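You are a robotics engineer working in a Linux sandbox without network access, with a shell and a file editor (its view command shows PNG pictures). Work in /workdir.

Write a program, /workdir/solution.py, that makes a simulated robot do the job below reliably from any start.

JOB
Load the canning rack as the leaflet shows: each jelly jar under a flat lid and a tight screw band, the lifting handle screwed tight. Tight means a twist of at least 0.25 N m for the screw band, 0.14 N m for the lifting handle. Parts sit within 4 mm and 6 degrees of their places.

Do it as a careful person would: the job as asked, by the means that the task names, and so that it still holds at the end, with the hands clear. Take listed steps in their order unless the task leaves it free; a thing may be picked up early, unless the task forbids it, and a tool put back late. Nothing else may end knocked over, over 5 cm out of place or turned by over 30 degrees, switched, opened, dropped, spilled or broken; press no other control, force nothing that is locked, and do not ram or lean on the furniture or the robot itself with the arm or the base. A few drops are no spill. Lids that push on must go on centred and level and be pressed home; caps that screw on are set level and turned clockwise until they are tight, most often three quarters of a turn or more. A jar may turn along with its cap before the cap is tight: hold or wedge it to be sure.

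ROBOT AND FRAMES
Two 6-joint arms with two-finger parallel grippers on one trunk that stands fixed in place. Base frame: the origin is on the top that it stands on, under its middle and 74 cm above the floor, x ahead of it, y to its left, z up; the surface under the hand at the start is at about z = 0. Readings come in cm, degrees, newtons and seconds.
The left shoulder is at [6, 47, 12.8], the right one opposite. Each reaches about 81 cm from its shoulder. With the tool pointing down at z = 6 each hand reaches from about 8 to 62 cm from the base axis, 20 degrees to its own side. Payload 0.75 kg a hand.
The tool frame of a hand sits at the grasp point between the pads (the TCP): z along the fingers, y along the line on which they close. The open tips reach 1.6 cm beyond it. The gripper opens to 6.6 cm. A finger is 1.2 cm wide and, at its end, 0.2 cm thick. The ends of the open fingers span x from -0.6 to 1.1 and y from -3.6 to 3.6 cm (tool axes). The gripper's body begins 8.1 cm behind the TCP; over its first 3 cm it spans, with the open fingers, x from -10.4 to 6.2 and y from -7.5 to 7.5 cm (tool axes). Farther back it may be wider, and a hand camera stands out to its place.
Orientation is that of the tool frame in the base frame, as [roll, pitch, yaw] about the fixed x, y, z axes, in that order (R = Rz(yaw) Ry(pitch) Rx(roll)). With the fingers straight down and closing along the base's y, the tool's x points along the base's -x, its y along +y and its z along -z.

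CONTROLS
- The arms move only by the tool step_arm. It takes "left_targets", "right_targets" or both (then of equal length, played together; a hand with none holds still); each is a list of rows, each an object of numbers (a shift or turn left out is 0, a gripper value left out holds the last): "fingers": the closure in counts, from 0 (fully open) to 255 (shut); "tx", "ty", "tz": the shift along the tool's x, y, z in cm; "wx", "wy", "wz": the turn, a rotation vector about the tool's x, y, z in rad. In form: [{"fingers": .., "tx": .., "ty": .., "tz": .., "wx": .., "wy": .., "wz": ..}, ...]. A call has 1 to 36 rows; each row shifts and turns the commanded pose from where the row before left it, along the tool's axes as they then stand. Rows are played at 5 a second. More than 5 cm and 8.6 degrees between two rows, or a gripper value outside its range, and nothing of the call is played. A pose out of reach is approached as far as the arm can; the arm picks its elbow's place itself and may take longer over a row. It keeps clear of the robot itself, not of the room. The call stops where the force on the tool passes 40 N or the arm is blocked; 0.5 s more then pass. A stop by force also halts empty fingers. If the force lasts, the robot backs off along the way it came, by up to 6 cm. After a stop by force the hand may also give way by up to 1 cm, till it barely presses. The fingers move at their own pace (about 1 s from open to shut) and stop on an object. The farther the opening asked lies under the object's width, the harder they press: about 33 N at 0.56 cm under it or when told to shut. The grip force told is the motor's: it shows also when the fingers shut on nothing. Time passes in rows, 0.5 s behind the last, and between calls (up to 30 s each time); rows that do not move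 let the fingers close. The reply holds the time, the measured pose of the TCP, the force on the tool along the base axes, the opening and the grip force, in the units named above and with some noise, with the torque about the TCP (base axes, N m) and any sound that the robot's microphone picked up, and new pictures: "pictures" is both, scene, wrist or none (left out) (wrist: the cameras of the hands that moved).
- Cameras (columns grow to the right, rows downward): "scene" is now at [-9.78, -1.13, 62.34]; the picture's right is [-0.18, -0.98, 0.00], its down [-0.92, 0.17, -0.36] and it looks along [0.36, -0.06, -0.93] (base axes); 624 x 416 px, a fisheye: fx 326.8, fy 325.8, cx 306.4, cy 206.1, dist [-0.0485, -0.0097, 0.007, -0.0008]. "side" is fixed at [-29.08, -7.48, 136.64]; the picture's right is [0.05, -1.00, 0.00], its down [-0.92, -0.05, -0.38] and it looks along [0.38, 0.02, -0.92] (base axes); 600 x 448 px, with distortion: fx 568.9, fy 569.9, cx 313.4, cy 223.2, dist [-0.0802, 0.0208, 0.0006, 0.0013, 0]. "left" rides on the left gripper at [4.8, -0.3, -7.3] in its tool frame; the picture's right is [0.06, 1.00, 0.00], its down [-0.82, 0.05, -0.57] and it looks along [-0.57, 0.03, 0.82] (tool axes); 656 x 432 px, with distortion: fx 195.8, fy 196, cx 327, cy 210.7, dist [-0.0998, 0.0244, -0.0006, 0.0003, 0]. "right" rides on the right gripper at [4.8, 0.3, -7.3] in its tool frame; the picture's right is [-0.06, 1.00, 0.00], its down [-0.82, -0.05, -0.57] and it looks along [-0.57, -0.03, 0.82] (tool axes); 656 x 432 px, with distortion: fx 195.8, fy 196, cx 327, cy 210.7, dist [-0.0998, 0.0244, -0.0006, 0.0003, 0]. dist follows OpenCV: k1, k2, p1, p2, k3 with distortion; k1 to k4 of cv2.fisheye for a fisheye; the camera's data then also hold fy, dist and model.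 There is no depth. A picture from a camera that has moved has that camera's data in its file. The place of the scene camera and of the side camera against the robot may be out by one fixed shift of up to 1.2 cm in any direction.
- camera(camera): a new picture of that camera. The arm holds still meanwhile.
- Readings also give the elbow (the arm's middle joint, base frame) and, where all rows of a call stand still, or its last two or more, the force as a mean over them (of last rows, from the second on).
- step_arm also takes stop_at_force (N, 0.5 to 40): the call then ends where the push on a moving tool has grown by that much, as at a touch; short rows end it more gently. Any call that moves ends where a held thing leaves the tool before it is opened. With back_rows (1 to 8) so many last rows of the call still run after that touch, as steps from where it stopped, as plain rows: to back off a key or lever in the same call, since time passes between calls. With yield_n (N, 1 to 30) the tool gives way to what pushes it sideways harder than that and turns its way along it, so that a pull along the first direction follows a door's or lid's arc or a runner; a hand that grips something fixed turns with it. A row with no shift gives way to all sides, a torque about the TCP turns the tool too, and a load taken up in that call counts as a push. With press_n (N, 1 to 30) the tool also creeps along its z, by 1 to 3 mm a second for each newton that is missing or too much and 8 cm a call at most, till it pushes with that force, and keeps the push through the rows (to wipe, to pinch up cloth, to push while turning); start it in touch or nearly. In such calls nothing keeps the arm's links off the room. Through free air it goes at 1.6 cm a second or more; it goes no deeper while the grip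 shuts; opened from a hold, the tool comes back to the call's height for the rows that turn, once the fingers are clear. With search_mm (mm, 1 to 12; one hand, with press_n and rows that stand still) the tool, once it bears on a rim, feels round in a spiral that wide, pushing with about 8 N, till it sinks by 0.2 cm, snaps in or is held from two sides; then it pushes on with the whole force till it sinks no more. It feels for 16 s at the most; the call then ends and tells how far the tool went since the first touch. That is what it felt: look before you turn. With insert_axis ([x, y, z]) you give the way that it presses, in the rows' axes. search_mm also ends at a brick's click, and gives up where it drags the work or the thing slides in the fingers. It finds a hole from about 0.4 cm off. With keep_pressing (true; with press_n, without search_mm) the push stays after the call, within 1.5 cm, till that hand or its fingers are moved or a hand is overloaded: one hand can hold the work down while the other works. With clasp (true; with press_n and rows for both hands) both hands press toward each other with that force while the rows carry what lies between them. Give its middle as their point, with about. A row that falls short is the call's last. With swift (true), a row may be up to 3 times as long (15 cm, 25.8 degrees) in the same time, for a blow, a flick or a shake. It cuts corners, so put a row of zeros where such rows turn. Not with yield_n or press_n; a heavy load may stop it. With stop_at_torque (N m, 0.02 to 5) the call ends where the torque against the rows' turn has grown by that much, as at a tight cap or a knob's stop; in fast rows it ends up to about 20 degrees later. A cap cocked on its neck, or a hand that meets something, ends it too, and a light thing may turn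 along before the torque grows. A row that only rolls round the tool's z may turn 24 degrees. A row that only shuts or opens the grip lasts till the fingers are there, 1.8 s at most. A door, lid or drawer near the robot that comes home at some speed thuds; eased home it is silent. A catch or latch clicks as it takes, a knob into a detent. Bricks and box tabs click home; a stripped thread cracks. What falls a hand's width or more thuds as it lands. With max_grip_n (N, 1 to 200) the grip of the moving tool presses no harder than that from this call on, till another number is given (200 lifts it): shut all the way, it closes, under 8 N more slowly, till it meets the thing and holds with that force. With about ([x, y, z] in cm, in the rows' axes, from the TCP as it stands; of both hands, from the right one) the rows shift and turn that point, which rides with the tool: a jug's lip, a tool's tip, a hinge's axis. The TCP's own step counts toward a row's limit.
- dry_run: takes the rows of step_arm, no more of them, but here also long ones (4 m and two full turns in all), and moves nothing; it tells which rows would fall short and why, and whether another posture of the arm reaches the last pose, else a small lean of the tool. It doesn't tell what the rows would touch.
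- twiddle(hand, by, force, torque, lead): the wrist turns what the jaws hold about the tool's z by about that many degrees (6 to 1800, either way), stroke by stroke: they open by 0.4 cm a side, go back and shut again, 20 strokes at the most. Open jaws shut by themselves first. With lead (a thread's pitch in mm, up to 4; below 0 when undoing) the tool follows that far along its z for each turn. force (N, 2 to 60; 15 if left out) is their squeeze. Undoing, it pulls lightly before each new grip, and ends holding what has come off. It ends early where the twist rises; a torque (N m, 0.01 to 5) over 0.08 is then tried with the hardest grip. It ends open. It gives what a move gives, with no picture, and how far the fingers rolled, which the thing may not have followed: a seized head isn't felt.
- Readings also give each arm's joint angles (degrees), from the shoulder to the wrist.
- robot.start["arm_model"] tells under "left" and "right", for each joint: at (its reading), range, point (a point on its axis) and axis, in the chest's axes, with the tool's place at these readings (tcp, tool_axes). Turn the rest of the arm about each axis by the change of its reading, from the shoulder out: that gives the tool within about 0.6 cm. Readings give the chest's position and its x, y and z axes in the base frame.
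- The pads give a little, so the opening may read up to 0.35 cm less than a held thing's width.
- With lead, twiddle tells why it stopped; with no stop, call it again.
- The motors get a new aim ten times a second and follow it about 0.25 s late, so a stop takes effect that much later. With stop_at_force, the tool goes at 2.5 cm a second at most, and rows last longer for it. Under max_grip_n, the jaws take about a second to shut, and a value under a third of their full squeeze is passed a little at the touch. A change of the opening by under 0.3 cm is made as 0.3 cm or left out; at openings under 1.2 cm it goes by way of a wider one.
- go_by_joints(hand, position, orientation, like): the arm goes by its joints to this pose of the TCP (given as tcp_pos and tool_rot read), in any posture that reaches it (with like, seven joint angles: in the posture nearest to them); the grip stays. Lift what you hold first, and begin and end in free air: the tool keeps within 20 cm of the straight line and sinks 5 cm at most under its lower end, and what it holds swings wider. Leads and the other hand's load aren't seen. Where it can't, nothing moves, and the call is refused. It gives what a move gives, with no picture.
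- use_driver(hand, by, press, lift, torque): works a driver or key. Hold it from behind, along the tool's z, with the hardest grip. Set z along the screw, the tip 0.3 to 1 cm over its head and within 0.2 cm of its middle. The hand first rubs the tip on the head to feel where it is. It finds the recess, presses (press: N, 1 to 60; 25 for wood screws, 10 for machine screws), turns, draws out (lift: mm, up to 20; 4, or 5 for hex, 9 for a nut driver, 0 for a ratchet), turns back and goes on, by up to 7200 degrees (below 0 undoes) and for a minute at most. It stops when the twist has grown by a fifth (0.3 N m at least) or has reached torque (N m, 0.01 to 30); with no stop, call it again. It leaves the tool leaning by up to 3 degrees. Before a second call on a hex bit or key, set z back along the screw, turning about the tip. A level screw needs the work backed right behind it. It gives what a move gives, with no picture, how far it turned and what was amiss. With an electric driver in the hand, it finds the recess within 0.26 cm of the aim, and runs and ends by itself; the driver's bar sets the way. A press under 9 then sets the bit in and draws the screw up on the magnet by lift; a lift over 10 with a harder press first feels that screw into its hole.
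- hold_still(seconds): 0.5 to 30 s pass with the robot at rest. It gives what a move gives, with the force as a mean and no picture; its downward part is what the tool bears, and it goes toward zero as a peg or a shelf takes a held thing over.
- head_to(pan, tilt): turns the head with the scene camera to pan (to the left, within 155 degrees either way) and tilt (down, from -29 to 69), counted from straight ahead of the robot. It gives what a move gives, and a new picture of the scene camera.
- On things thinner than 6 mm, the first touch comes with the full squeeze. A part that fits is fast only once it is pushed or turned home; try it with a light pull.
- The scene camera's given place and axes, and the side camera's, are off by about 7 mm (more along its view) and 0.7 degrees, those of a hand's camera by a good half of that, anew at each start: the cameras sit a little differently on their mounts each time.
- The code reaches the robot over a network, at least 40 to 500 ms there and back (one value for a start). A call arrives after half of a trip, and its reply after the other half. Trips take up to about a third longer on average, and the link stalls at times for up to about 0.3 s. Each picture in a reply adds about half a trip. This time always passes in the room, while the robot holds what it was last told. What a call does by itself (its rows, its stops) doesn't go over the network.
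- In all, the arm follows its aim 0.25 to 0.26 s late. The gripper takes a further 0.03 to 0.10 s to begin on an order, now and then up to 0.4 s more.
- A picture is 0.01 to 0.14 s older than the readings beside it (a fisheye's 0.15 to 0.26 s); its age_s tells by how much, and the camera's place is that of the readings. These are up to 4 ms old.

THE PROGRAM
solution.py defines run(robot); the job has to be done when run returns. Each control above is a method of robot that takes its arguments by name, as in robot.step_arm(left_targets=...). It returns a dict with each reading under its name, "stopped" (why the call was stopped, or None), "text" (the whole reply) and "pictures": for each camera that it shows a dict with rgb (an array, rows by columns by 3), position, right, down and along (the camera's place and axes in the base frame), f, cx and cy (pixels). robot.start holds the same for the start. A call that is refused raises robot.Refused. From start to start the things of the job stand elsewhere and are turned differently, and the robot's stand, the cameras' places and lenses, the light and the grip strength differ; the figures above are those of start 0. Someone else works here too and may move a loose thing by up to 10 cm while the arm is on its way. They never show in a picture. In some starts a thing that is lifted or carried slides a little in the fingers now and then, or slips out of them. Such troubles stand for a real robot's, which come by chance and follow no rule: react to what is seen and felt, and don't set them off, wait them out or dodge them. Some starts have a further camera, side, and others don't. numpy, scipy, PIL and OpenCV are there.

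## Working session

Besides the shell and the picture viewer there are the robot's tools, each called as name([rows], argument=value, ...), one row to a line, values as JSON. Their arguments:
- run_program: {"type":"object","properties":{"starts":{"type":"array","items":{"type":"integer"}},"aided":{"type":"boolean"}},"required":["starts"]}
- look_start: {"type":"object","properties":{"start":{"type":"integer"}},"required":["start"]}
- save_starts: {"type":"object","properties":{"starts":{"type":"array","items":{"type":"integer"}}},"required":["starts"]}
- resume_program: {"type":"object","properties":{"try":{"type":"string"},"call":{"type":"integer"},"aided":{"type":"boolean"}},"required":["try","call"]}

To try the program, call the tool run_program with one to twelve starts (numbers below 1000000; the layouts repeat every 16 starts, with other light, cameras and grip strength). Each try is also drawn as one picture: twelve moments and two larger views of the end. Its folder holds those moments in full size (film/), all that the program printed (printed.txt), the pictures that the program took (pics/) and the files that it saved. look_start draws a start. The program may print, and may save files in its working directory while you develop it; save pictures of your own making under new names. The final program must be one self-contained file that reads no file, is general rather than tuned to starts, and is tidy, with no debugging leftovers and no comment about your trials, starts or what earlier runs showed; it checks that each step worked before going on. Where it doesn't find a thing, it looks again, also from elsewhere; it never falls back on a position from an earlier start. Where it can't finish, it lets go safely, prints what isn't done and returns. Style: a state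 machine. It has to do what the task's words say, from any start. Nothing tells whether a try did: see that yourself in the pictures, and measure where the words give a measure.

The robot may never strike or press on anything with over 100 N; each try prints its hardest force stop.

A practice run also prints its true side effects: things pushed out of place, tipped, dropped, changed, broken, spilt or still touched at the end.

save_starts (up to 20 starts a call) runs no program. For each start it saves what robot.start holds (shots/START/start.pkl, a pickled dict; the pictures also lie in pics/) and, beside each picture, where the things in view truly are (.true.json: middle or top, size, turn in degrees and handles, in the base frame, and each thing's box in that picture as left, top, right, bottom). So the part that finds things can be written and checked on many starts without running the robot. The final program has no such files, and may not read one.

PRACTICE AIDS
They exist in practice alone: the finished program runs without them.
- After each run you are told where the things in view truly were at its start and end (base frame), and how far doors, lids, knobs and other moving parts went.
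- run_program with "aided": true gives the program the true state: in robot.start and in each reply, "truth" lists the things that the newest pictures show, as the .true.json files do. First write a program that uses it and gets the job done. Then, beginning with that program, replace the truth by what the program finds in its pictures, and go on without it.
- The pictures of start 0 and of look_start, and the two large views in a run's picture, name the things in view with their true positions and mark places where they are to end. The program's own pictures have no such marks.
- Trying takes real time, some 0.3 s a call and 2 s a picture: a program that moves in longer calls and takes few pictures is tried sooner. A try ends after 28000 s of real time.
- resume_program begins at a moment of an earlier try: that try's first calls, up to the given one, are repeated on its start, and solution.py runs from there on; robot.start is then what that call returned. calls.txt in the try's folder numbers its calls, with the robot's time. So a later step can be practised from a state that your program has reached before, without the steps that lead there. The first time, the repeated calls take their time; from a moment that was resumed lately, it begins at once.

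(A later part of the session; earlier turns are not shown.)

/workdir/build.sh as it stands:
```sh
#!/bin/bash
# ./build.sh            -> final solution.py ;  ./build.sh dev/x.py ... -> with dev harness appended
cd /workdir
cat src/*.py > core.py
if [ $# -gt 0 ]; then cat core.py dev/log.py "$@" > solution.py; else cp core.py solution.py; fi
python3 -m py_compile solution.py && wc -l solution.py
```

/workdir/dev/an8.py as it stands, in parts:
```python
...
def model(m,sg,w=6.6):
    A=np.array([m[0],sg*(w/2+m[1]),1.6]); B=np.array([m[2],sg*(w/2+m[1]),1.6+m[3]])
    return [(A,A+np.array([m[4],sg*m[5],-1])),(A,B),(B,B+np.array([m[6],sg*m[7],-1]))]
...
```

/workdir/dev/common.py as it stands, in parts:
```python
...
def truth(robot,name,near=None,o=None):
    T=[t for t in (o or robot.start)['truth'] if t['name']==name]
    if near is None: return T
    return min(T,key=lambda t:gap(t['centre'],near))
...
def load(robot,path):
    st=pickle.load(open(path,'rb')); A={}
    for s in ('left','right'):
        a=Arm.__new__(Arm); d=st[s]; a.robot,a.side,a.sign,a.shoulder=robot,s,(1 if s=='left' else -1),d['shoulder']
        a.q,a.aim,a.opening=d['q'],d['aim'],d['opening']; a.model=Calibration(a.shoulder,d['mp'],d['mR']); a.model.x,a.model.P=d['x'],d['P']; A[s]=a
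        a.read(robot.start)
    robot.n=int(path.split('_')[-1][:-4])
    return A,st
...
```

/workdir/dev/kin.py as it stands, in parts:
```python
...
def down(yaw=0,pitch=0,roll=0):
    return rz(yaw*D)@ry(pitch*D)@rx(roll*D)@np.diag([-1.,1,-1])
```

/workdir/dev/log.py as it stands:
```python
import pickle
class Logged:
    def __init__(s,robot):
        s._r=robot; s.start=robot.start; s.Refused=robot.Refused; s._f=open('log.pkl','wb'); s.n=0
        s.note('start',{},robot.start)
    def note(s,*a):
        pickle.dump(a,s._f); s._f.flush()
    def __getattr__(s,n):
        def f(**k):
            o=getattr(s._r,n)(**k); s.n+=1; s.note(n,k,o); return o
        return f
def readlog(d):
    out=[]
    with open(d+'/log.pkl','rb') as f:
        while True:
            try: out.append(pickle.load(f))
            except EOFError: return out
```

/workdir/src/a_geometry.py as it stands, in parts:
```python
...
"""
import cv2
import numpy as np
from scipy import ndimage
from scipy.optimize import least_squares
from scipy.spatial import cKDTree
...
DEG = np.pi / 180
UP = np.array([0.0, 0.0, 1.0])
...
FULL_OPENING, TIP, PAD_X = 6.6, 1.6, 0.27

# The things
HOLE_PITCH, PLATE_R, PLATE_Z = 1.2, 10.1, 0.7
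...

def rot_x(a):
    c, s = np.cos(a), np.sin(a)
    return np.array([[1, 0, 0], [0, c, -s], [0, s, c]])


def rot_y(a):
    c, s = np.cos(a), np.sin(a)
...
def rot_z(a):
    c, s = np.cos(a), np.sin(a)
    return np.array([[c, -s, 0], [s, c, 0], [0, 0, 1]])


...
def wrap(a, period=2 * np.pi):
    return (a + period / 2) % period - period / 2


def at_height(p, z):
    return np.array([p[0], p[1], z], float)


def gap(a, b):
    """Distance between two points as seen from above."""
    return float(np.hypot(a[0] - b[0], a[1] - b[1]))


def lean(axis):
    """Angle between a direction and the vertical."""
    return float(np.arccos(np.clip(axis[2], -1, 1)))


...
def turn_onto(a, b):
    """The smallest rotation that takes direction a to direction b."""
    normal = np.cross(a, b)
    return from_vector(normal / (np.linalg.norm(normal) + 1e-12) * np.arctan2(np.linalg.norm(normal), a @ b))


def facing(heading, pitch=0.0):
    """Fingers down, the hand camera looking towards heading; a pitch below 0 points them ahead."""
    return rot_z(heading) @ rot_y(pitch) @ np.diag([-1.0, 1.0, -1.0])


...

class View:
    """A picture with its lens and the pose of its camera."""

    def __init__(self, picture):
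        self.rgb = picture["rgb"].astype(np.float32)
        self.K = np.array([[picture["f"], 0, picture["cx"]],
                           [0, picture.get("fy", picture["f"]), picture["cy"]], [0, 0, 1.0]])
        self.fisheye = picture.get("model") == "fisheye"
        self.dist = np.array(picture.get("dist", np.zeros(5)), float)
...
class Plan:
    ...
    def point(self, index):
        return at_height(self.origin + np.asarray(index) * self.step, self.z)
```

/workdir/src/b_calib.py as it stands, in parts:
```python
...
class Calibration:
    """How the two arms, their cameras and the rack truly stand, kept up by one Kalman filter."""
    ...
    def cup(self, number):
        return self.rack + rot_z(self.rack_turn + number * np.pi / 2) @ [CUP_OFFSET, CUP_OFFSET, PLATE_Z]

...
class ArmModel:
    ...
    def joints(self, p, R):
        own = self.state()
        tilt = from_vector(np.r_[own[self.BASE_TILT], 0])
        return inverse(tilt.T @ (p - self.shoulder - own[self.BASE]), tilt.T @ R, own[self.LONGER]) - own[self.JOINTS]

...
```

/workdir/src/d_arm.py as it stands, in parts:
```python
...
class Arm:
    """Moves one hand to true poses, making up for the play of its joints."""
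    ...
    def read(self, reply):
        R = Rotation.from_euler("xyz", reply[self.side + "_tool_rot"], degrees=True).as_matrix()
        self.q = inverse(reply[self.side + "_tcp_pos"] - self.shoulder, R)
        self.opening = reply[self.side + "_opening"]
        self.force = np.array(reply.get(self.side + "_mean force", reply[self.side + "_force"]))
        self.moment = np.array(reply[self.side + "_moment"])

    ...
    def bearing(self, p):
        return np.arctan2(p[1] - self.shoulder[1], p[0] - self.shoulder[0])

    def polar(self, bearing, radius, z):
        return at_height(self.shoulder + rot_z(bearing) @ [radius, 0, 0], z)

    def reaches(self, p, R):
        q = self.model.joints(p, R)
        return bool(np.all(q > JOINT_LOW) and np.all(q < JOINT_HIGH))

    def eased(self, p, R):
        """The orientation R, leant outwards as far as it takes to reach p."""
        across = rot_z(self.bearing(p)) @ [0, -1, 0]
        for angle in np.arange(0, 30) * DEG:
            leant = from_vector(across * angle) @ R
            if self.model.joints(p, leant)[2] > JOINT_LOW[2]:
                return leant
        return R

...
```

```bash
cd /workdir; python3 - <<'E'
s=open('/workdir/src/a_geometry.py').read()
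a=s.index('# The things'); b=s.index('def rot_x')
s=s[:a]+'''# The rack
HOLE_PITCH, PLATE_R, PLATE_Z = 1.2, 10.1, 0.7
CUP_OFFSET, CUP_R, CUP_Z = 4.6, 3.24, 2.85
STUD_Z = 3.4

# The parts: their size, where the TCP stands over their underside and off their axis, and the grip
Kind = namedtuple("Kind", "name radius height grip offset width squeeze")
JAR = Kind("jar", 2.8, 6.6, 5.3, PAD_X, 5.5, 200)
LID = Kind("lid", 2.5, 0.45, 1.65, PAD_X, 4.85, 12)
BAND = Kind("band", 2.85, 1.5, 2.0, 0.1, 5.55, 200)
HANDLE = Kind("handle", 1.5, 11.3, 10.6, 0.1, 2.85, 200)
ROD_GRIP, ROD_WIDTH = 6.8, 0.9

# Heights of the parts' undersides in the rack: where they first touch, and where they end
TOUCH_Z = {JAR: PLATE_Z, LID: 7.1, BAND: 6.85, HANDLE: 2.45}
SEAT_Z = {JAR: PLATE_Z, LID: 7.1, BAND: 6.25, HANDLE: 1.8}
THREAD = {BAND: 0.55, HANDLE: 0.125}


'''+s[b:]
s=s.replace('import cv2\n','from collections import namedtuple\n\nimport cv2\n',1)
s=s.replace('from scipy.optimize import least_squares','from scipy.optimize import least_squares, linear_sum_assignment')
s=s.replace('''def rot_x(a):
    c, s = np.cos(a), np.sin(a)
    return np.array([[1, 0, 0], [0, c, -s], [0, s, c]])


''','')
s=s.replace('''def gap(a, b):''','''def towards(heading):
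    return np.array([np.cos(heading), np.sin(heading), 0.0])


def heading_of(direction):
    return float(np.arctan2(direction[1], direction[0]))


def gap(a, b):''')
s=s.replace('''class View:''','''class Thing:
    """A part: the middle of its underside, and its axis."""

    def __init__(self, kind, p, axis=UP):
        self.kind, self.p, self.axis = kind, np.array(p, float), np.array(axis, float)

    @property
    def middle(self):
        return self.p + self.axis * self.kind.height / 2

    @property
    def upright(self):
        return lean(self.axis) < 25 * DEG

    def carried(self, p, R):
        """A thing given in the frame (p, R), as seen from outside."""
        return Thing(self.kind, p + R @ self.p, R @ self.axis)

    def relative(self, p, R):
        return Thing(self.kind, R.T @ (self.p - p), R.T @ self.axis)


class View:''')
open('/workdir/src/a_geometry.py','w').write(s)
s=open('/workdir/src/d_arm.py').read()
s=s.replace('''        return np.arctan2(p[1] - self.shoulder[1], p[0] - self.shoulder[0])''','''        return heading_of(p - self.shoulder)''')
s=s.replace('''self.shoulder + rot_z(bearing) @ [radius, 0, 0]''','''self.shoulder + radius * towards(bearing)''')
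s=s.replace('''rot_z(self.bearing(p)) @ [0, -1, 0]''','''towards(self.bearing(p) - np.pi / 2)''')
open('/workdir/src/d_arm.py','w').write(s)
E
cat > src/e_room.py <<'E'


# ---------------------------------------------------------------- room to move

def block(front, rear, step=0.9):
    """Points on the skin of a block between two rectangles, each given as z, x0, x1, y0, y1."""
    points = []
    for t in np.linspace(0, 1, int(abs(front[0] - rear[0]) / step) + 2):
        z, x0, x1, y0, y1 = np.array(front) * (1 - t) + np.array(rear) * t
        xs, ys = (np.linspace(low, high, int((high - low) / step) + 2) for low, high in ((x0, x1), (y0, y1)))
        points += [(x, y, z) for x in xs for y in ys if t in (0, 1) or x in xs[[0, -1]] or y in ys[[0, -1]]]
    return np.array(points)


FINGER = np.r_[block((1.6, -0.3, 0.85, 0, 0.3), (-4.3, -2.7, 2.7, 0.4, 2.8)),
               block((-4.3, -2.7, 2.7, 0.4, 2.8), (-7.4, -2.2, 2.2, 0.4, 2.7), 1.3)] + [0, FULL_OPENING / 2, 0]
BODY = np.r_[block((-7.4, -2.8, 2.8, -7.5, 7.5), (-10, -2.8, 2.8, -7.5, 7.5), 1.6),
             block((-7.1, 2.8, 6.2, -1.4, 1.4), (-9.4, 2.8, 6.2, -1.4, 1.4), 1.3),
             block((-8.6, -4.2, 1.5, -2.4, 2.4), (-13.5, -4.2, 1.5, -2.4, 2.4), 2.5),
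             block((-9.8, -11.3, -9, -2.6, 2.6), (-13.5, -9, -4, -2.6, 2.6), 1.5),
             block((-13.5, -3, 3, -3, 3), (-23, -3, 3, -3, 3), 2.5)]
HAND_SHAPE = np.r_[FINGER, FINGER * [1, -1, 1], BODY]


def outline_of(thing):
    """Points round both ends and the middle of a part."""
    frame = turn_onto(UP, thing.axis)
    ring = np.array([towards(a) for a in np.arange(10) * np.pi / 5]) * thing.kind.radius @ frame.T
    return np.concatenate([thing.p + thing.axis * thing.kind.height * t + ring for t in (0, 0.5, 1)])


def columns_of(thing):
    """Upright cylinders (x, y, radius, top) that enclose a part."""
    kind = thing.kind
    if thing.upright:
        return [(*thing.p[:2], kind.radius, thing.p[2] + kind.height)]
    along = np.linspace(0, kind.height, int(kind.height / 1.5) + 2)
    return [(*point[:2], kind.radius, point[2] + kind.radius) for point in thing.p + along[:, None] * thing.axis]


def distance_to(points, columns):
    """The least distance of some points from some upright cylinders."""
    low, high = points.min(axis=0) - 4, points.max(axis=0) + 4
    near = columns[np.all((columns[:, :2] + columns[:, 2:3] > low[:2]) & (columns[:, :2] - columns[:, 2:3] < high[:2]),
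                          axis=1) & (columns[:, 3] > low[2])]
    beside = np.hypot(points[:, None, 0] - near[:, 0], points[:, None, 1] - near[:, 1]) - near[:, 2]
    return float(np.maximum(beside, points[:, None, 2] - near[:, 3]).min(initial=4.0))


class Room:
    """What stands on the table, and how close a hand comes to it."""

    MAST = [(0, 0, 5.6, 5.5), (0, 0, 4.3, 13), (-2, 0, 3.2, 35), (-6, 0, 4, 60)]

    def __init__(self, calibration, shoulders):
        self.calibration = calibration
        self.robot = self.MAST + [(*shoulder[:2], *size) for shoulder in shoulders for size in ((10.2, 2.5), (7, 17))]
        self.scenery, self.things = [], []
        self.racked = [[], [], [], [], []]

    def columns(self, ignore=()):
        rack = self.calibration.rack
        columns = [(*rack[:2], PLATE_R, PLATE_Z), (*rack[:2], 0.9, STUD_Z)]
        columns += [(*self.calibration.cup(number)[:2], CUP_R + 0.2, CUP_Z) for number in range(4)]
        for thing in self.things + [part for place in range(5) for part in self.parts(place)]:
            if not any(gap(thing.middle, point) < 1.5 for point in ignore):
                columns += columns_of(thing)
        return np.array(columns + self.robot + self.scenery)

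    def place(self, number):
        """Places 0 to 3 are the cups, place 4 is the stud."""
        return self.calibration.cup(number) if number < 4 else self.calibration.rack

    def parts(self, number):
        """What has been put in a place of the rack, from the bottom up."""
        frame = self.calibration.rack, rot_z(self.calibration.rack_turn)
        return [part.carried(*frame) for part in self.racked[number]]

    def record(self, number, thing):
        below = [part for part in self.racked[number] if SEAT_Z[part.kind] != SEAT_Z[thing.kind]]
        self.racked[number] = below + [thing.relative(self.calibration.rack, rot_z(self.calibration.rack_turn))]

    def ceiling(self):
        """The height above which a hand passes over all parts."""
        parts = self.things + [part for place in range(5) for part in self.parts(place)]
        return max([TOUCH_Z[BAND] + BAND.height] + [column[3] for part in parts for column in columns_of(part)])

    def clearance(self, poses, ignore=(), load=None):
        """How close the open hand, and a load given in its frame, come to things in these poses."""
        columns = self.columns(ignore)
        shape = HAND_SHAPE if load is None else np.r_[HAND_SHAPE, outline_of(load)]
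        return min(min(distance_to(p + shape @ R.T, columns), p[2] + (BODY @ R[2]).min()) for p, R in poses)

    def grip_pose(self, thing, heading):
        R = facing(heading)
        return thing.p + UP * thing.kind.grip - R[:, 0] * thing.kind.offset, R

    def plan_grip(self, arm, thing, liked=0.0):
        """The best pose to hold an upright part from above, with a heading near liked from the bearing."""
        best, bearing = None, arm.bearing(thing.p)
        for turn in np.arange(-165, 166, 15) * DEG:
            p, R = self.grip_pose(thing, bearing + turn)
            entry = at_height(p, thing.p[2] + thing.kind.height + TIP + 0.8)
            if arm.reaches(p, R) and arm.reaches(entry, R):
                room = self.clearance([(p, R), (entry, R), (entry + 5 * UP, R)], [thing.middle])
                score = min(room, 2.5) - 0.3 * abs(turn - liked)
                if room > 0.4 and (best is None or score > best[0]):
                    best = score, p, R
        return best and best[1:]

    def free_spots(self, kind, arms, ignore):
        """Places on the table for a part within reach of these arms, the roomiest first."""
        columns = self.columns(ignore)
        spots = np.mgrid[4:45:1.0, -40:40:1.0].reshape(2, -1).T
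        radii = np.array([np.linalg.norm(spots - arm.shoulder[:2], axis=1) for arm in arms])
        room = (np.linalg.norm(spots[:, None] - columns[:, :2], axis=2) - columns[:, 2]
                - np.clip(columns[:, 3] - 3, 0, 6) * 0.3).min(axis=1) - kind.radius
        score = np.minimum(room, 6) - 0.25 * np.maximum(radii.max(axis=0) - 50, 0)
        usable = (room > 0.5) & (radii.min(axis=0) > 20) & (radii.max(axis=0) < 58)
        return [Thing(kind, at_height(spots[k], 0)) for k in np.argsort(-score) if usable[k]]

    def plan_relay(self, thing, giver, taker):
        """A spot where one arm can set a part down and the other can take it."""
        rest = [other for other in self.things if other is not thing]
        everything, self.things = self.things, rest
        spots = self.free_spots(thing.kind, (giver, taker), ())[:40]
        spot = next((s for s in spots if self.plan_grip(giver, s) and self.plan_grip(taker, s)), None)
        self.things = everything
        return spot


def side_pose(point, heading, elevation):
    """The pose in which the pads pinch point, the fingers coming in along heading, sloping down."""
    R = facing(heading, elevation - np.pi / 2)
    return point - R @ [PAD_X, 0, 0.9], R
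E
cat > dev/plantest.py <<'E'
import sys,pickle,time; sys.path.insert(0,'/workdir/dev')
from views import *
NAMES={'homemade jelly jar':JAR,'flat lid':LID,'screw band':BAND,'lifting handle':HANDLE}
class FakeRobot:
    def __init__(s,n): s.start=pickle.load(open(f'/workdir/shots/{n}/start.pkl','rb'))
def thing_from(t):
    k=NAMES[t['name']]; c=np.array(t['centre'])
    if t['tilt']>45: ax=towards(t['yaw']*DEG); return Thing(k,c-ax*k.height/2,ax)
    return Thing(k,at_height(c,t['foot_top_z'][0]))
def scenery_from(T):
    out=[]
    for t in T:
        a=t['yaw']*DEG; u=towards(a); n=towards(a+np.pi/2); c=np.array(t['centre'])
        if t['name']=='leaflet':
            if n[0]<0: n=-n
            out+=[(*(c+u*s+n*(-9.65+d+1.5))[:2],1.7,h) for s in np.arange(-20,21,2) for d,h in ((0,6),(2,12),(4,18),(6,27))]
        if t['name']=='lid board': out+=[(*(c+u*s)[:2],3.1,0.7) for s in np.arange(-13,14,2)]+[(*(c+u*s)[:2],1.4,1.5) for s in (-12,-4,4,12)]
    return out
def setup(s):
    T=pickle.load(open(f'/workdir/shots/{s}/truth.pkl','rb')); rb=FakeRobot(s); cal=Calibration()
    arms=[Arm(rb,x,cal) for x in ('left','right')]; room=Room(cal,[a.shoulder for a in arms])
    rk=[t for t in T if t['name']=='canning rack'][0]; cal.x[cal.RACK]=[*rk['centre'][:2],wrap(rk['yaw']*DEG,np.pi/2)]
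    room.things=[thing_from(t) for t in T if t['name'] in NAMES]; room.scenery=scenery_from(T)
    return cal,arms,room
if __name__=='__main__':
  print(len(HAND_SHAPE))
  for s in range(16):
    cal,arms,room=setup(s); t0=time.time(); line=f'{s:2d}'
    for kind in (JAR,LID,BAND):
        T=[t for t in room.things if t.kind is kind]
        g=lambda t:''.join(a.side[0] for a in arms if room.plan_grip(a,t)) or '-'
        cups=[Thing(kind,at_height(cal.cup(k),TOUCH_Z[kind])) for k in range(4)]
        cg=lambda t:''.join(a.side[0] for a in arms if a.reaches(*room.grip_pose(Thing(kind,t.p+UP*(3 if kind is JAR else 1)),a.bearing(t.p)))) or '-'
        sp=room.plan_relay(Thing(kind,[99,99,0]),*arms)
        line+=f' | {kind.name} '+','.join(map(g,T))+' > '+','.join(map(cg,cups))+f' {sp.p[:2] if sp else None}'
        room.things=[t for t in room.things if t.kind is not kind]
        for k in range(4): room.record(k,cups[k])
    print(line,'%.1fs'%(time.time()-t0))
E
./build.sh; python3 dev/plantest.py
```

```text
793 solution.py
682
 0 | jar l,l,l,l > l,lr,lr,r [10. -9.] | lid r,r,r,r > l,lr,lr,r [10. -9.] | band r,r,r,r > l,lr,lr,r [10. -9.] 0.4s
 1 | jar l,l,l,l > l,l,l,l [11. -9.] | lid lr,r,r,r > l,l,l,l [11. -9.] | band lr,r,r,r > l,l,l,l [11. -9.] 0.4s
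 2 | jar l,lr,l,l > r,lr,r,r [15. -1.] | lid r,r,r,r > r,lr,r,r [15.  0.] | band r,r,r,r > r,lr,r,r [15.  2.] 0.3s
 3 | jar l,l,l,l > l,lr,lr,r [17. -8.] | lid r,r,r,r > l,l,lr,r [13. 10.] | band lr,r,r,r > l,lr,lr,r [13. 10.] 0.3s
 4 | jar l,l,l,l > r,r,r,r [18.  0.] | lid r,r,r,r > r,r,r,r [16. -1.] | band r,r,r,r > r,r,r,r [16.  0.] 0.3s
 5 | jar l,l,l,l > l,l,lr,l [14. -2.] | lid lr,r,r,r > l,l,lr,l [14. -2.] | band lr,r,r,r > l,l,lr,l [14. -2.] 0.4s
 6 | jar lr,l,l,l > l,l,lr,l [20. -7.] | lid r,r,r,r > l,l,lr,l [11. 10.] | band r,r,lr,r > l,l,lr,l [12. 10.] 0.4s
 7 | jar l,l,l,l > l,lr,lr,r [12.  9.] | lid r,r,r,r > l,lr,lr,r [12.  9.] | band r,r,r,r > l,lr,lr,r [12.  9.] 0.3s
 8 | jar l,l,l,l > l,l,lr,l [15. -3.] | lid lr,r,r,r > l,l,lr,l [15. -3.] | band l,r,r,r > l,l,lr,l [15. -4.] 0.3s
 9 | jar l,l,l,l > l,l,lr,l [13.  2.] | lid r,r,r,r > l,l,lr,l [13.  2.] | band lr,r,r,r > l,l,lr,l [13.  2.] 0.3s
10 | jar lr,l,l,l > l,l,l,l [10. -9.] | lid r,r,r,r > l,l,l,l [15.  0.] | band r,r,r,r > l,l,l,l [15.  0.] 0.3s
11 | jar l,l,l,l > lr,lr,r,r [9. 8.] | lid r,r,r,r > lr,lr,r,r [ 9. 10.] | band r,r,r,r > lr,lr,r,r [ 9. 10.] 0.4s
12 | jar l,l,l,l > r,lr,r,r [12. -1.] | lid r,r,r,r > r,lr,r,r [12. -1.] | band lr,r,lr,r > r,lr,r,r [12. -1.] 0.4s
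13 | jar lr,l,l,l > lr,lr,r,r [14.  7.] | lid r,r,r,r > lr,lr,r,r [14.  6.] | band r,r,r,r > lr,lr,r,r [14.  6.] 0.3s
14 | jar l,l,l,l > l,lr,lr,r [13. -9.] | lid r,r,r,r > l,lr,lr,r [12. -9.] | band lr,r,r,r > l,lr,lr,r [13. -9.] 0.3s
15 | jar lr,l,l,l > l,l,lr,lr [17. -8.] | lid r,r,r,r > l,l,lr,lr [14. -7.] | band r,r,r,r > l,l,lr,lr [14. -7.] 0.4s
```

```bash
cd /workdir; cat > src/e_room.py <<'E'


# ---------------------------------------------------------------- room to move

def block(front, rear, step=0.9):
    """Points on the skin of a block between two rectangles, each given as z, x0, x1, y0, y1."""
    points = []
    for t in np.linspace(0, 1, int(abs(front[0] - rear[0]) / step) + 2):
        z, x0, x1, y0, y1 = np.array(front) * (1 - t) + np.array(rear) * t
        xs, ys = (np.linspace(low, high, int((high - low) / step) + 2) for low, high in ((x0, x1), (y0, y1)))
        points += [(x, y, z) for x in xs for y in ys if t in (0, 1) or x in xs[[0, -1]] or y in ys[[0, -1]]]
    return np.array(points)


FINGER = np.r_[block((1.6, -0.3, 0.85, 0, 0.3), (-4.3, -2.7, 2.7, 0.4, 2.8)),
               block((-4.3, -2.7, 2.7, 0.4, 2.8), (-7.4, -2.2, 2.2, 0.4, 2.7), 1.3)]
BODY = np.r_[block((-7.4, -2.8, 2.8, -7.5, 7.5), (-10, -2.8, 2.8, -7.5, 7.5), 1.6),
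             block((-7.1, 2.8, 6.2, -1.4, 1.4), (-9.4, 2.8, 6.2, -1.4, 1.4), 1.3),
             block((-8.6, -4.2, 1.5, -2.4, 2.4), (-13.5, -4.2, 1.5, -2.4, 2.4), 2.5),
             block((-9.8, -11.3, -9, -2.6, 2.6), (-13.5, -9, -4, -2.6, 2.6), 1.5),
             block((-13.5, -3, 3, -3, 3), (-23, -3, 3, -3, 3), 2.5)]


def hand_shape(opening=FULL_OPENING):
    finger = FINGER + [0, opening / 2, 0]
    return np.r_[finger, finger * [1, -1, 1], BODY]


def outline_of(thing):
    """Points round both ends and the middle of a part."""
    ring = np.array([towards(a) for a in np.arange(10) * np.pi / 5]) * thing.kind.radius @ turn_onto(UP, thing.axis).T
    return np.concatenate([thing.p + thing.axis * thing.kind.height * t + ring for t in (0, 0.5, 1)])


def columns_of(thing):
    """Upright cylinders (x, y, radius, top) that enclose a part."""
    kind = thing.kind
    if thing.upright:
        return [(*thing.p[:2], kind.radius, thing.p[2] + kind.height)]
    along = np.linspace(0, kind.height, int(kind.height / 1.5) + 2)
    return [(*point[:2], kind.radius, point[2] + kind.radius) for point in thing.p + along[:, None] * thing.axis]


def distance_to(points, columns):
    """The least distance, up to 4, of some points from some upright cylinders."""
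    low, high = points.min(axis=0) - 4, points.max(axis=0) + 4
    centres, radii = columns[:, :2], columns[:, 2:3]
    near = columns[np.all((centres + radii > low[:2]) & (centres - radii < high[:2]), axis=1) & (columns[:, 3] > low[2])]
    beside = np.hypot(points[:, None, 0] - near[:, 0], points[:, None, 1] - near[:, 1]) - near[:, 2]
    return float(np.maximum(beside, points[:, None, 2] - near[:, 3]).min(initial=4.0))


def top_pose(thing, heading):
    """The pose in which the hand holds an upright part from above."""
    R = facing(heading)
    return thing.p + UP * thing.kind.grip - R[:, 0] * thing.kind.offset, R


def side_pose(point, heading, elevation):
    """The pose in which the pads pinch point, the fingers coming in along heading and sloping down."""
    R = facing(heading, elevation - np.pi / 2)
    return point - R @ [PAD_X, 0, 0.9], R


def way_in(p, R):
    """The poses by which a slanting hand comes to a grip: high behind it, behind it, at it."""
    return [(p - 6 * R[:, 2] + 8 * UP, R), (p - 6 * R[:, 2], R), (p - 3 * R[:, 2], R), (p, R)]


class Room:
    """What stands on the table and in the rack, and how the hands get at it."""

    MAST = [(0, 0, 5.6, 5.5), (0, 0, 4.3, 13), (-2, 0, 3.2, 35), (-6, 0, 4, 60)]

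    def __init__(self, calibration, shoulders):
        self.calibration = calibration
        self.robot = self.MAST + [(*shoulder[:2], *size) for shoulder in shoulders for size in ((10.2, 2.5), (7, 17))]
        self.scenery, self.things = [], []
        self.racked = {}

    def place(self, number):
        """Places 0 to 3 of the rack are its cups, place 4 is its stud."""
        return self.calibration.cup(number) if number < 4 else self.calibration.rack

    def record(self, kind, number, thing):
        self.racked[kind, number] = thing.relative(self.calibration.rack, rot_z(self.calibration.rack_turn))

    def part(self, kind, number):
        return self.racked[kind, number].carried(self.calibration.rack, rot_z(self.calibration.rack_turn))

    def parts(self):
        return self.things + [self.part(*key) for key in self.racked]

    def columns(self, ignore=None):
        """All that is in the way, but for the parts round the point ignore."""
        rack = self.calibration.rack
        columns = [(*rack[:2], PLATE_R, PLATE_Z), (*rack[:2], 0.9, STUD_Z)]
        columns += [(*self.place(number)[:2], CUP_R + 0.2, CUP_Z) for number in range(4)]
        for thing in self.parts():
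            if ignore is None or gap(thing.middle, ignore) > 2:
                columns += columns_of(thing)
        return np.array(columns + self.robot + self.scenery)

    def ceiling(self):
        """The height above which a hand passes over all parts."""
        return max([JAR.height + PLATE_Z] + [column[3] for thing in self.parts() for column in columns_of(thing)])

    def clearance(self, poses, ignore=None, load=None):
        """How close the open hand, and a load given in its frame, come to anything in these poses."""
        columns = self.columns(ignore)
        shape = hand_shape() if load is None else np.r_[hand_shape(), outline_of(load)]
        return min(min(distance_to(p + shape @ R.T, columns), p[2] + (BODY @ R[2]).min()) for p, R in poses)

    def plan_grip(self, arm, thing, liked=0.0, spare=0.0):
        """The best heading to hold an upright part from above, near liked as counted from the bearing."""
        best, bearing = None, arm.bearing(thing.p)
        for turn in np.arange(-165, 166, 15) * DEG:
            p, R = top_pose(thing, bearing + turn)
            entry = at_height(p, thing.p[2] + thing.kind.height + TIP + 0.5)
            if arm.reaches(p, R) and arm.reaches(entry + spare * towards(bearing), R):
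                room = self.clearance([(p, R), (entry, R), (entry + 5 * UP, R)], thing.middle)
                score = min(room, 2.5) - 0.3 * abs(turn - liked)
                if room > 0.2 + spare / 2 and (best is None or score > best[0]):
                    best = score, bearing + turn
        return best and best[1]

    def can_grip(self, arm, thing, spare=0.5):
        return self.plan_grip(arm, thing, spare=spare) is not None

    def free_spots(self, kind, arms):
        """Places on the table for a part within reach of these arms, the roomiest first."""
        columns = self.columns()
        spots = np.mgrid[4:42:1.0, -45:45:1.0].reshape(2, -1).T
        radii = np.array([np.linalg.norm(spots - arm.shoulder[:2], axis=1) for arm in arms])
        room = (np.linalg.norm(spots[:, None] - columns[:, :2], axis=2) - columns[:, 2]
                - np.clip(columns[:, 3] - 3, 0, 6) * 0.3).min(axis=1) - kind.radius
        score = np.minimum(room, 9) - 0.3 * np.maximum(radii.max(axis=0) - 48, 0)
        usable = (room > 0.5) & (radii.min(axis=0) > 22) & (radii.max(axis=0) < 58)
        return [Thing(kind, at_height(spots[k], 0)) for k in np.argsort(-score) if usable[k]]

    def plan_spot(self, kind, arms):
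        """A spot where any of these arms can set a part down and take it."""
        spots = self.free_spots(kind, arms)[:60]
        return next((spot for spot in spots if all(self.can_grip(arm, spot) for arm in arms)), None)

    def side_grips(self, arm, point, headings, elevations, sweep, ignore):
        """Slanting grips on point that stay clear while turned by sweep either way: room, heading, elevation."""
        grips = []
        for heading in headings:
            for elevation in elevations:
                poses = way_in(*side_pose(point, heading + sweep, elevation))
                poses.append(side_pose(point, heading - sweep, elevation))
                if all(arm.reaches(*pose) for pose in poses):
                    grips.append((self.clearance(poses, ignore), heading, elevation))
        return sorted((grip for grip in grips if grip[0] > 0.3), reverse=True)

    def plan_two_hands(self, arms, axis):
        """Which arm holds the jar at axis and which turns its band, each with its heading and elevation."""
        low, high, shape, best = at_height(axis, HOLD_Z), at_height(axis, TURN_Z), hand_shape(6.0), (0.25, None)
        for holder, turner in (arms, arms[::-1]):
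            holds = self.side_grips(holder, low, np.arange(0, 360, 10) * DEG, np.array([20, 26, 32]) * DEG, 0, axis)
            if not holds:
                continue
            turns = self.side_grips(turner, high, turner.bearing(axis) + np.arange(-60, 61, 15) * DEG,
                                    np.array([45, 55, 65, 75]) * DEG, SWEEP, axis)
            for turn_room, turn_heading, turn_elevation in turns:
                poses = [side_pose(high, turn_heading + side, turn_elevation) for side in (-SWEEP, SWEEP)]
                tree = cKDTree(np.concatenate([p + shape @ R.T for p, R in poses]))
                for hold_room, *hold in holds:
                    p, R = side_pose(low, *hold)
                    between = tree.query(p + shape @ R.T, distance_upper_bound=3)[0].min() - 0.5
                    rooms = np.minimum([hold_room, turn_room, between], 2)
                    score = rooms.min() + 0.2 * rooms.mean() - 0.2 * abs(turn_elevation - 58 * DEG)
                    if score > best[0]:
                        best = score, ((holder, *hold), (turner, turn_heading, turn_elevation))
        return best[1]
E
python3 - <<'E'
s=open('/workdir/src/a_geometry.py').read()
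s=s.replace('''THREAD = {BAND: 0.55, HANDLE: 0.125}
''','''
# Tightening a band: heights of the two grips, half the turning hand's sweep, and the twists to reach (N m)
HOLD_Z, TURN_Z, SWEEP = 4.2, 7.25, 9 * DEG
BAND_TWIST, HANDLE_TWIST = 0.5, 0.32
''')
open('/workdir/src/a_geometry.py','w').write(s)
E
cat > dev/plantest2.py <<'E'
from plantest import *
for s in range(16):
    cal,arms,room=setup(s); t0=time.time(); line=f'{s:2d}'
    room.things=[t for t in room.things if t.kind is HANDLE]
    for k in range(4):
        for kind in (JAR,LID,BAND): room.record(kind,k,Thing(kind,at_height(cal.cup(k),SEAT_Z[kind])))
    for k in range(4):
        pl=room.plan_two_hands(arms,cal.cup(k))
        if pl is None: line+=' | NONE'; continue
        (h,hh,he),(t,th,te)=pl; c=cal.cup(k); ph=side_pose(at_height(c,HOLD_Z),hh,he); sh=hand_shape(6.0)
        pts=[side_pose(at_height(c,TURN_Z),th+d,te) for d in(-SWEEP,SWEEP)]
        bt=cKDTree(np.concatenate([p+sh@R.T for p,R in pts])).query(ph[0]+sh@ph[1].T)[0].min()
        line+=' | %s %4.0f %2.0f %4.0f %2.0f (%.1f %.1f %.1f)'%(h.side[0],wrap(hh)/DEG,he/DEG,wrap(th-hh-np.pi)/DEG,te/DEG,room.clearance([ph],c),room.clearance(pts,c),bt)
    print(line,'%.1fs'%(time.time()-t0),flush=True)
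E
./build.sh; cd dev; python3 plantest2.py
```

```text
837 solution.py
 0 | NONE | NONE | NONE | NONE 1.4s
 1 | NONE | NONE | NONE | NONE 1.2s
 2 | NONE | NONE | NONE | NONE 1.3s
 3 | NONE | NONE | NONE | NONE 1.4s
 4 | NONE | NONE | NONE | NONE 1.2s
 5 | NONE | NONE | NONE | NONE 1.3s
 6 | NONE | NONE | NONE | NONE 1.4s
 7 | NONE | NONE | NONE | NONE 1.5s
 8 | NONE | NONE | NONE | NONE 1.3s
 9 | NONE | NONE | NONE | NONE 1.1s
10 | NONE | NONE | NONE | NONE 1.2s
11 | NONE | NONE | NONE | NONE 1.4s
12 | NONE | NONE | NONE | NONE 1.2s
13 | NONE | NONE | NONE | NONE 1.3s
14 | NONE | NONE | NONE | NONE 1.4s
15 | NONE | NONE | NONE | NONE 1.4s
```

```bash
cd /workdir/dev; cat > t.py <<'E'
from plantest import *
cal,arms,room=setup(0)
room.things=[t for t in room.things if t.kind is HANDLE]
for k in range(4):
    for kind in (JAR,LID,BAND): room.record(kind,k,Thing(kind,at_height(cal.cup(k),SEAT_Z[kind])))
c=cal.cup(2); print(c)
a=arms[1]
for h in range(0,360,30):
  for e in (20,26):
    P=way_in(*side_pose(at_height(c,HOLD_Z),h*DEG,e*DEG))
    print(h,e,[a.reaches(*p) for p in P],[round(room.clearance([p],c),2) for p in P],a.model.joints(*P[-1])/DEG)
a=arms[0]
for h in range(-60,61,30):
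  for e in (45,55,65):
    P=way_in(*side_pose(at_height(c,TURN_Z),a.bearing(c)+h*DEG,e*DEG))
    print(h,e,[a.reaches(*p) for p in P],[round(room.clearance([p],c),2) for p in P],a.model.joints(*P[-1])/DEG)
E
python3 t.py
```

```text
[24.2 -4.6  0.7]
0 20 [True, True, True, True] [-2.02, -2.66, -2.68, -2.51] [ 91.79  35.33 102.43 -75.    76.5  136.29]
0 26 [True, True, True, True] [-1.6, -1.6, -1.4, -0.78] [ 90.61  32.59 102.5  -70.62  72.32 132.19]
30 20 [True, True, True, True] [4.0, 2.7, 1.59, 0.57] [  87.74   24.31  126.06 -108.56   56.95  150.08]
30 26 [True, True, True, True] [4.0, 3.15, 1.84, 0.52] [  86.45   21.32  125.01 -102.81   50.19  143.03]
60 20 [True, False, False, False] [4.0, 2.7, 1.59, 0.57] [  71.68   18.71  138.68 -165.16   47.97  173.99]
60 26 [True, True, False, False] [4.0, 3.15, 1.84, 0.52] [  71.31   15.35  136.89 -162.97   37.02  171.27]
90 20 [True, True, True, True] [4.0, 2.7, 1.59, 0.57] [  51.48   20.92  133.6   131.43   51.32 -159.93]
90 26 [True, True, True, True] [4.0, 3.15, 1.84, 0.52] [  52.53   17.75  132.13  125.98   42.51 -153.14]
120 20 [True, True, True, True] [4.0, 1.11, 0.04, -0.98] [  42.34   29.87  114.01   87.54   66.76 -141.18]
120 26 [True, True, True, True] [4.0, 0.97, -0.09, -0.98] [  43.63   27.07  113.55   82.54   61.76 -135.58]
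150 20 [True, True, True, True] [4.0, -2.16, -2.44, -2.35] [  42.9    42.86   86.71   63.92   89.72 -132.55]
150 26 [True, True, True, True] [4.0, -1.48, -2.27, -2.25] [  43.91   40.07   87.51   59.96   85.99 -130.25]
180 20 [False, False, False, True] [1.86, -0.14, -0.79, -2.38] [  48.33   59.63   52.29   51.89  116.87 -129.03]
180 26 [False, False, True, True] [3.75, 0.56, -0.99, -2.37] [  49.     56.08   55.36   47.41  112.87 -130.32]
210 20 [False, False, False, False] [2.34, -2.16, -2.44, -2.35] [  56.05   79.79   11.31   49.05  146.88 -126.53]
210 26 [False, False, False, False] [4.0, -1.48, -2.27, -2.25] [  56.41   77.96   11.31   43.04  144.15 -130.59]
240 20 [False, False, False, False] [3.67, -2.16, -2.44, -2.35] [  64.75   79.74   11.31   12.23  158.44 -166.97]
240 26 [False, False, False, False] [4.0, -1.48, -2.27, -2.25] [  64.82   77.99   11.31   10.02  154.28 -168.84]
270 20 [False, False, False, False] [3.67, 0.54, -0.79, -2.38] [ 73.62  79.76  11.31 -36.45 153.51 140.79]
270 26 [False, False, False, False] [4.0, 0.56, -0.99, -2.37] [ 73.4   77.97  11.31 -30.99 150.08 145.05]
300 20 [False, False, False, False] [4.0, -2.16, -2.44, -2.35] [ 81.9   71.32  28.53 -51.36 132.08 125.02]
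300 26 [False, False, False, False] [4.0, -1.48, -2.27, -2.25] [ 81.38  65.79  35.81 -44.51 126.85 130.18]
330 20 [True, True, True, True] [2.6, 0.42, -0.22, -0.98] [ 88.59  49.8   72.41 -57.34 101.43 130.71]
330 26 [True, True, True, True] [2.92, 0.85, -0.09, -0.98] [ 87.73  46.82  73.97 -53.41  97.75 129.88]
-60 45 [True, True, True, True] [4.0, 2.84, 1.53, 0.64] [-55.68  33.8   80.17 -50.08  62.9   97.68]
-60 55 [True, True, True, True] [4.0, 3.51, 1.77, 0.83] [-58.8   33.6   75.79 -37.38  63.82  86.72]
-60 65 [True, True, True, True] [4.0, 4.0, 2.08, 1.23] [-62.19  34.68  70.33 -25.2   67.35  76.65]
-30 45 [True, True, True, True] [4.0, 2.84, 2.09, 0.96] [-60.76  23.04  98.86 -55.32  33.41  80.87]
-30 55 [True, True, True, True] [4.0, 3.51, 2.13, 1.26] [-63.06  24.57  91.27 -32.95  39.95  58.59]
-30 65 [True, True, True, True] [4.0, 4.0, 2.25, 1.27] [-65.39  27.79  82.19 -18.36  50.63  44.47]
0 45 [True, False, False, False] [4.0, 2.84, 1.94, 0.96] [-70.58  19.   105.54  -0.    10.46  -0.  ]
0 55 [True, True, True, True] [4.0, 3.51, 2.64, 1.83] [-70.58  21.27  96.7   -0.    27.03  -0.  ]
0 65 [True, True, True, True] [4.0, 4.0, 3.06, 1.83] [-70.58  25.33  86.3    0.    43.37   0.  ]
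30 45 [True, True, True, True] [4.0, 2.84, 1.53, 0.64] [-80.39  23.04  98.86  55.32  33.41 -80.87]
30 55 [True, True, True, True] [4.0, 3.51, 1.77, 0.83] [-78.09  24.57  91.27  32.95  39.95 -58.59]
30 65 [True, True, True, True] [4.0, 4.0, 2.08, 1.23] [-75.76  27.79  82.19  18.36  50.63 -44.47]
60 45 [True, True, True, True] [0.4, 0.4, 2.09, 1.23] [-85.47  33.8   80.17  50.08  62.9  -97.68]
60 55 [True, True, True, True] [4.0, 3.51, 2.13, 1.26] [-82.35  33.6   75.79  37.38  63.82 -86.72]
60 65 [True, True, True, True] [4.0, 4.0, 2.25, 1.27] [-78.96  34.68  70.33  25.2   67.35 -76.65]
```

```bash
cd /workdir/dev; cat > t.py <<'E'
from plantest import *
cal,arms,room=setup(0)
room.things=[t for t in room.things if t.kind is HANDLE]
for k in range(4):
    for kind in (JAR,LID,BAND): room.record(kind,k,Thing(kind,at_height(cal.cup(k),SEAT_Z[kind])))
c=cal.cup(2); print(c)
low, high, shape = at_height(c, HOLD_Z), at_height(c, TURN_Z), hand_shape(6.0)
for holder,turner in (arms,arms[::-1]):
    holds=room.side_grips(holder, low, np.arange(0, 360, 10) * DEG, np.array([20, 26, 32]) * DEG, 0, c)
    turns=room.side_grips(turner, high, turner.bearing(c) + np.arange(-90, 91, 15) * DEG,np.array([35,45, 55, 65, 75]) * DEG, SWEEP, c)
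    print(len(holds),len(turns)); out=[]
    for tr,th,te in turns:
        pts=np.concatenate([p + shape @ R.T for p, R in [side_pose(high, th + s, te) for s in (-SWEEP, SWEEP)]]); tree=cKDTree(pts)
        for hr,hh,he in holds:
            p,R=side_pose(low,hh,he); d,i=tree.query(p+shape@R.T); k=d.argmin()
            out.append((round(d[k],2),round(hh/DEG),round(he/DEG),round(wrap(th-hh-np.pi)/DEG),round(te/DEG),shape[k],shape[i[k]%len(shape)]))
    out.sort(key=lambda o:-o[0])
    for o in out[:12]: print(o)
E
python3 t.py
```

```text
[24.2 -4.6  0.7]
3 55
(np.float64(0.39), 10, 20, -63, 75, array([-2.01, -3.29, -2.61]), array([ 1.38,  4.01, -0.09]))
(np.float64(0.37), 10, 20, -138, 75, array([-10.15,   2.6 ,  -9.8 ]), array([  1.4,   6. , -10. ]))
(np.float64(0.37), 10, 20, -123, 55, array([-1.67,  3.23, -1.77]), array([-0.3,  3.3,  1.6]))
(np.float64(0.36), 10, 20, -93, 55, array([-2.7, -4.2, -4.3]), array([ 2.17,  4.19, -2.61]))
(np.float64(0.33), 10, 20, -48, 75, array([-1.67, -3.23, -1.77]), array([1.11, 3.66, 0.76]))
(np.float64(0.33), 10, 26, -78, 75, array([ -7.33,  -2.6 , -11.03]), array([ 0. ,  7.5, -8.7]))
(np.float64(0.33), 10, 20, -78, 55, array([-2.36, -3.34, -3.46]), array([ 1.64,  4.37, -0.93]))
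(np.float64(0.32), 10, 20, -108, 65, array([-10.15,   0.  ,  -9.8 ]), array([ -1.4,   6. , -10. ]))
(np.float64(0.3), 10, 20, -168, 75, array([-1.33,  3.17, -0.93]), array([0.27, 3.3 , 1.6 ]))
(np.float64(0.3), 10, 26, 147, 75, array([-1.33, -3.17, -0.93]), array([ 0.27, -3.3 ,  1.6 ]))
(np.float64(0.3), 10, 20, 147, 65, array([-1.33, -3.17, -0.93]), array([ 0.27, -3.3 ,  1.6 ]))
(np.float64(0.3), 10, 26, -48, 55, array([-1.67, -3.23, -1.77]), array([1.11, 3.66, 0.76]))
24 33
(np.float64(0.52), 50, 20, 74, 75, array([-2.36,  3.34, -3.46]), array([ 1.64, -4.37, -0.93]))
(np.float64(0.52), 20, 20, 74, 75, array([-2.36,  3.34, -3.46]), array([ 1.64, -4.37, -0.93]))
(np.float64(0.52), 80, 20, 74, 75, array([-2.36,  3.34, -3.46]), array([ 1.64, -4.37, -0.93]))
(np.float64(0.49), 50, 20, 59, 75, array([-2.7,  3.4, -4.3]), array([ 1.64, -4.37, -0.93]))
(np.float64(0.49), 80, 20, 59, 75, array([-2.7,  3.4, -4.3]), array([ 1.64, -4.37, -0.93]))
(np.float64(0.49), 20, 20, 59, 75, array([-2.7,  3.4, -4.3]), array([ 1.64, -4.37, -0.93]))
(np.float64(0.45), 80, 20, -1, 45, array([-1.33, -3.17, -0.93]), array([0.27, 3.3 , 1.6 ]))
(np.float64(0.45), 50, 20, -1, 45, array([-1.33, -3.17, -0.93]), array([0.27, 3.3 , 1.6 ]))
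(np.float64(0.44), 80, 20, -1, 65, array([-1.33, -3.17, -0.93]), array([0.27, 3.3 , 1.6 ]))
(np.float64(0.44), 90, 20, -41, 65, array([-1.33, -3.17, -0.93]), array([0.85, 3.3 , 1.6 ]))
(np.float64(0.44), 50, 20, -1, 65, array([-1.33, -3.17, -0.93]), array([0.27, 3.3 , 1.6 ]))
(np.float64(0.43), 30, 20, 19, 45, array([-1.33,  3.17, -0.93]), array([ 0.27, -3.3 ,  1.6 ]))
```

```bash
cd /workdir; python3 - <<'E'
s=open('src/e_room.py').read()
a=s.index('FINGER = np.r_'); b=s.index('BODY = np.r_')
s=s[:a]+'''FINGER = np.r_[block((1.6, -0.28, 0.82, 0, 0.25), (-2.4, -1.6, 1.75, 0.3, 2.0), 0.6),
               block((-2.4, -1.6, 1.75, 0.3, 2.0), (-4.5, -2.5, 2.5, 0.4, 2.8), 1.1),
               block((-4.5, -2.5, 2.5, 0.4, 2.8), (-7.4, -2.2, 2.2, 0.4, 2.7), 1.5)]
'''+s[b:]
s=s.replace('R @ [PAD_X, 0, 0.9], R','R @ [PAD_X, 0, 1.1], R')
s=s.replace('[0].min() - 0.5','[0].min() - 0.1')
s=s.replace('np.array([20, 26, 32])','np.array([17, 21, 26, 32])').replace('np.arange(-60, 61, 15) * DEG,\n                                    np.array([45, 55, 65, 75])','np.arange(-70, 71, 10) * DEG,\n                                    np.array([45, 55, 65, 75])')
s=s.replace('hand_shape(6.0), (0.25','hand_shape(5.8), (0.25')
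open('src/e_room.py','w').write(s)
s=open('src/a_geometry.py').read()
s=s.replace('4.2, 7.25, 9 * DEG','4.2, 7.3, 8 * DEG')
open('src/a_geometry.py','w').write(s)
E
./build.sh; cd dev; python3 plantest2.py
```

```text
838 solution.py
 0 | l  -80 17    2 55 (0.7 1.8 1.0) | l -100 17    1 55 (0.7 1.7 1.1) | r   90 17    9 55 (0.7 1.7 0.8) | r  120 17   -2 55 (0.7 1.1 1.0) 2.4s
 1 | l -110 17    2 45 (0.7 0.7 1.0) | l -100 17   -1 55 (0.7 1.8 1.1) | r  100 17    1 55 (0.7 1.7 1.1) | r   80 17   -0 55 (0.7 1.8 1.1) 2.0s
 2 | l  -80 17    5 55 (0.7 1.9 1.0) | l -100 17   -6 55 (0.7 1.9 0.9) | r  100 21   -1 55 (0.7 1.8 0.9) | r  100 17   -3 55 (0.7 1.2 1.0) 2.4s
 3 | l  -80 17    3 55 (0.7 1.5 1.0) | l  -90 17   -0 55 (0.7 1.8 1.1) | r   50 17    3 55 (0.7 1.1 1.0) | r   90 17   -8 55 (0.7 2.0 0.8) 2.6s
 4 | l  -80 17    2 55 (0.7 1.8 1.1) | l -100 17    0 55 (0.7 1.7 1.1) | r   30 17   71 55 (0.7 1.8 0.6) | r  100 17   -2 45 (0.7 1.0 1.0) 2.2s
 5 | l  -80 17   -1 45 (0.7 1.2 1.0) | l  -90 21   -4 55 (0.7 1.7 0.8) | r  100 21    1 55 (0.7 1.7 0.9) | r   90 17   -8 55 (0.7 1.8 0.8) 2.1s
 6 | l  -90 17    3 45 (0.7 1.2 0.9) | r   10 17   62 65 (0.7 1.2 0.7) | r  100 21    6 55 (0.7 1.9 0.8) | r   80 21   -5 55 (0.7 1.9 0.8) 2.4s
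 7 | l  -80 17    2 55 (0.7 1.8 1.0) | l -100 17    1 55 (0.7 1.7 1.1) | r  100 17   -1 55 (0.7 1.7 1.1) | r   80 21   -2 55 (0.7 1.8 0.9) 2.7s
 8 | l -110 17   -4 55 (0.7 1.1 1.0) | l -100 17   -6 55 (0.7 1.9 0.9) | r   80 17    4 55 (0.7 1.2 1.0) | r  100 17   -7 55 (0.7 1.2 0.9) 2.2s
 9 | l -130 17   -2 55 (0.7 1.2 1.0) | l -100 17   -5 55 (0.7 1.9 1.0) | r  100 17    2 55 (0.7 1.7 1.0) | r   80 17   -7 55 (0.7 2.0 0.9) 2.1s
10 | l -100 17    4 45 (0.7 1.1 0.9) | l -100 17    1 55 (0.7 1.7 1.1) | r   80 17    8 55 (0.7 1.4 0.9) | r   90 17   -3 55 (0.7 1.5 1.0) 2.2s
11 | l  -80 17   -0 55 (0.7 1.7 1.1) | l -100 17   -1 55 (0.7 1.8 1.1) | r   90 17    7 55 (0.7 1.7 0.9) | r  120 17   -5 55 (0.7 1.1 1.0) 2.6s
12 | l  -80 17   -0 55 (0.7 1.8 1.1) | l -100 17    0 55 (0.7 1.7 1.1) | r  100 21    4 55 (0.7 1.9 0.8) | r   80 17    2 55 (0.7 1.7 1.0) 2.4s
13 | l  -70 17   -0 55 (0.7 1.8 1.1) | l  -90 17   -2 55 (0.7 1.7 1.0) | r  110 21   -1 55 (0.7 1.8 0.9) | r   90 17   -3 55 (0.7 1.8 1.0) 2.6s
14 | l  -80 17    1 55 (0.7 1.7 1.1) | l -100 17   -1 55 (0.7 1.8 1.1) | r  100 17    1 55 (0.7 1.7 1.1) | r   80 17   -0 55 (0.7 1.8 1.1) 2.6s
15 | l  -90 17    4 55 (0.7 1.6 1.0) | l -100 17   -8 55 (0.7 1.9 0.9) | r  100 17    1 55 (0.7 1.8 1.1) | r   80 21    0 55 (0.7 1.7 0.9) 2.6s
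```

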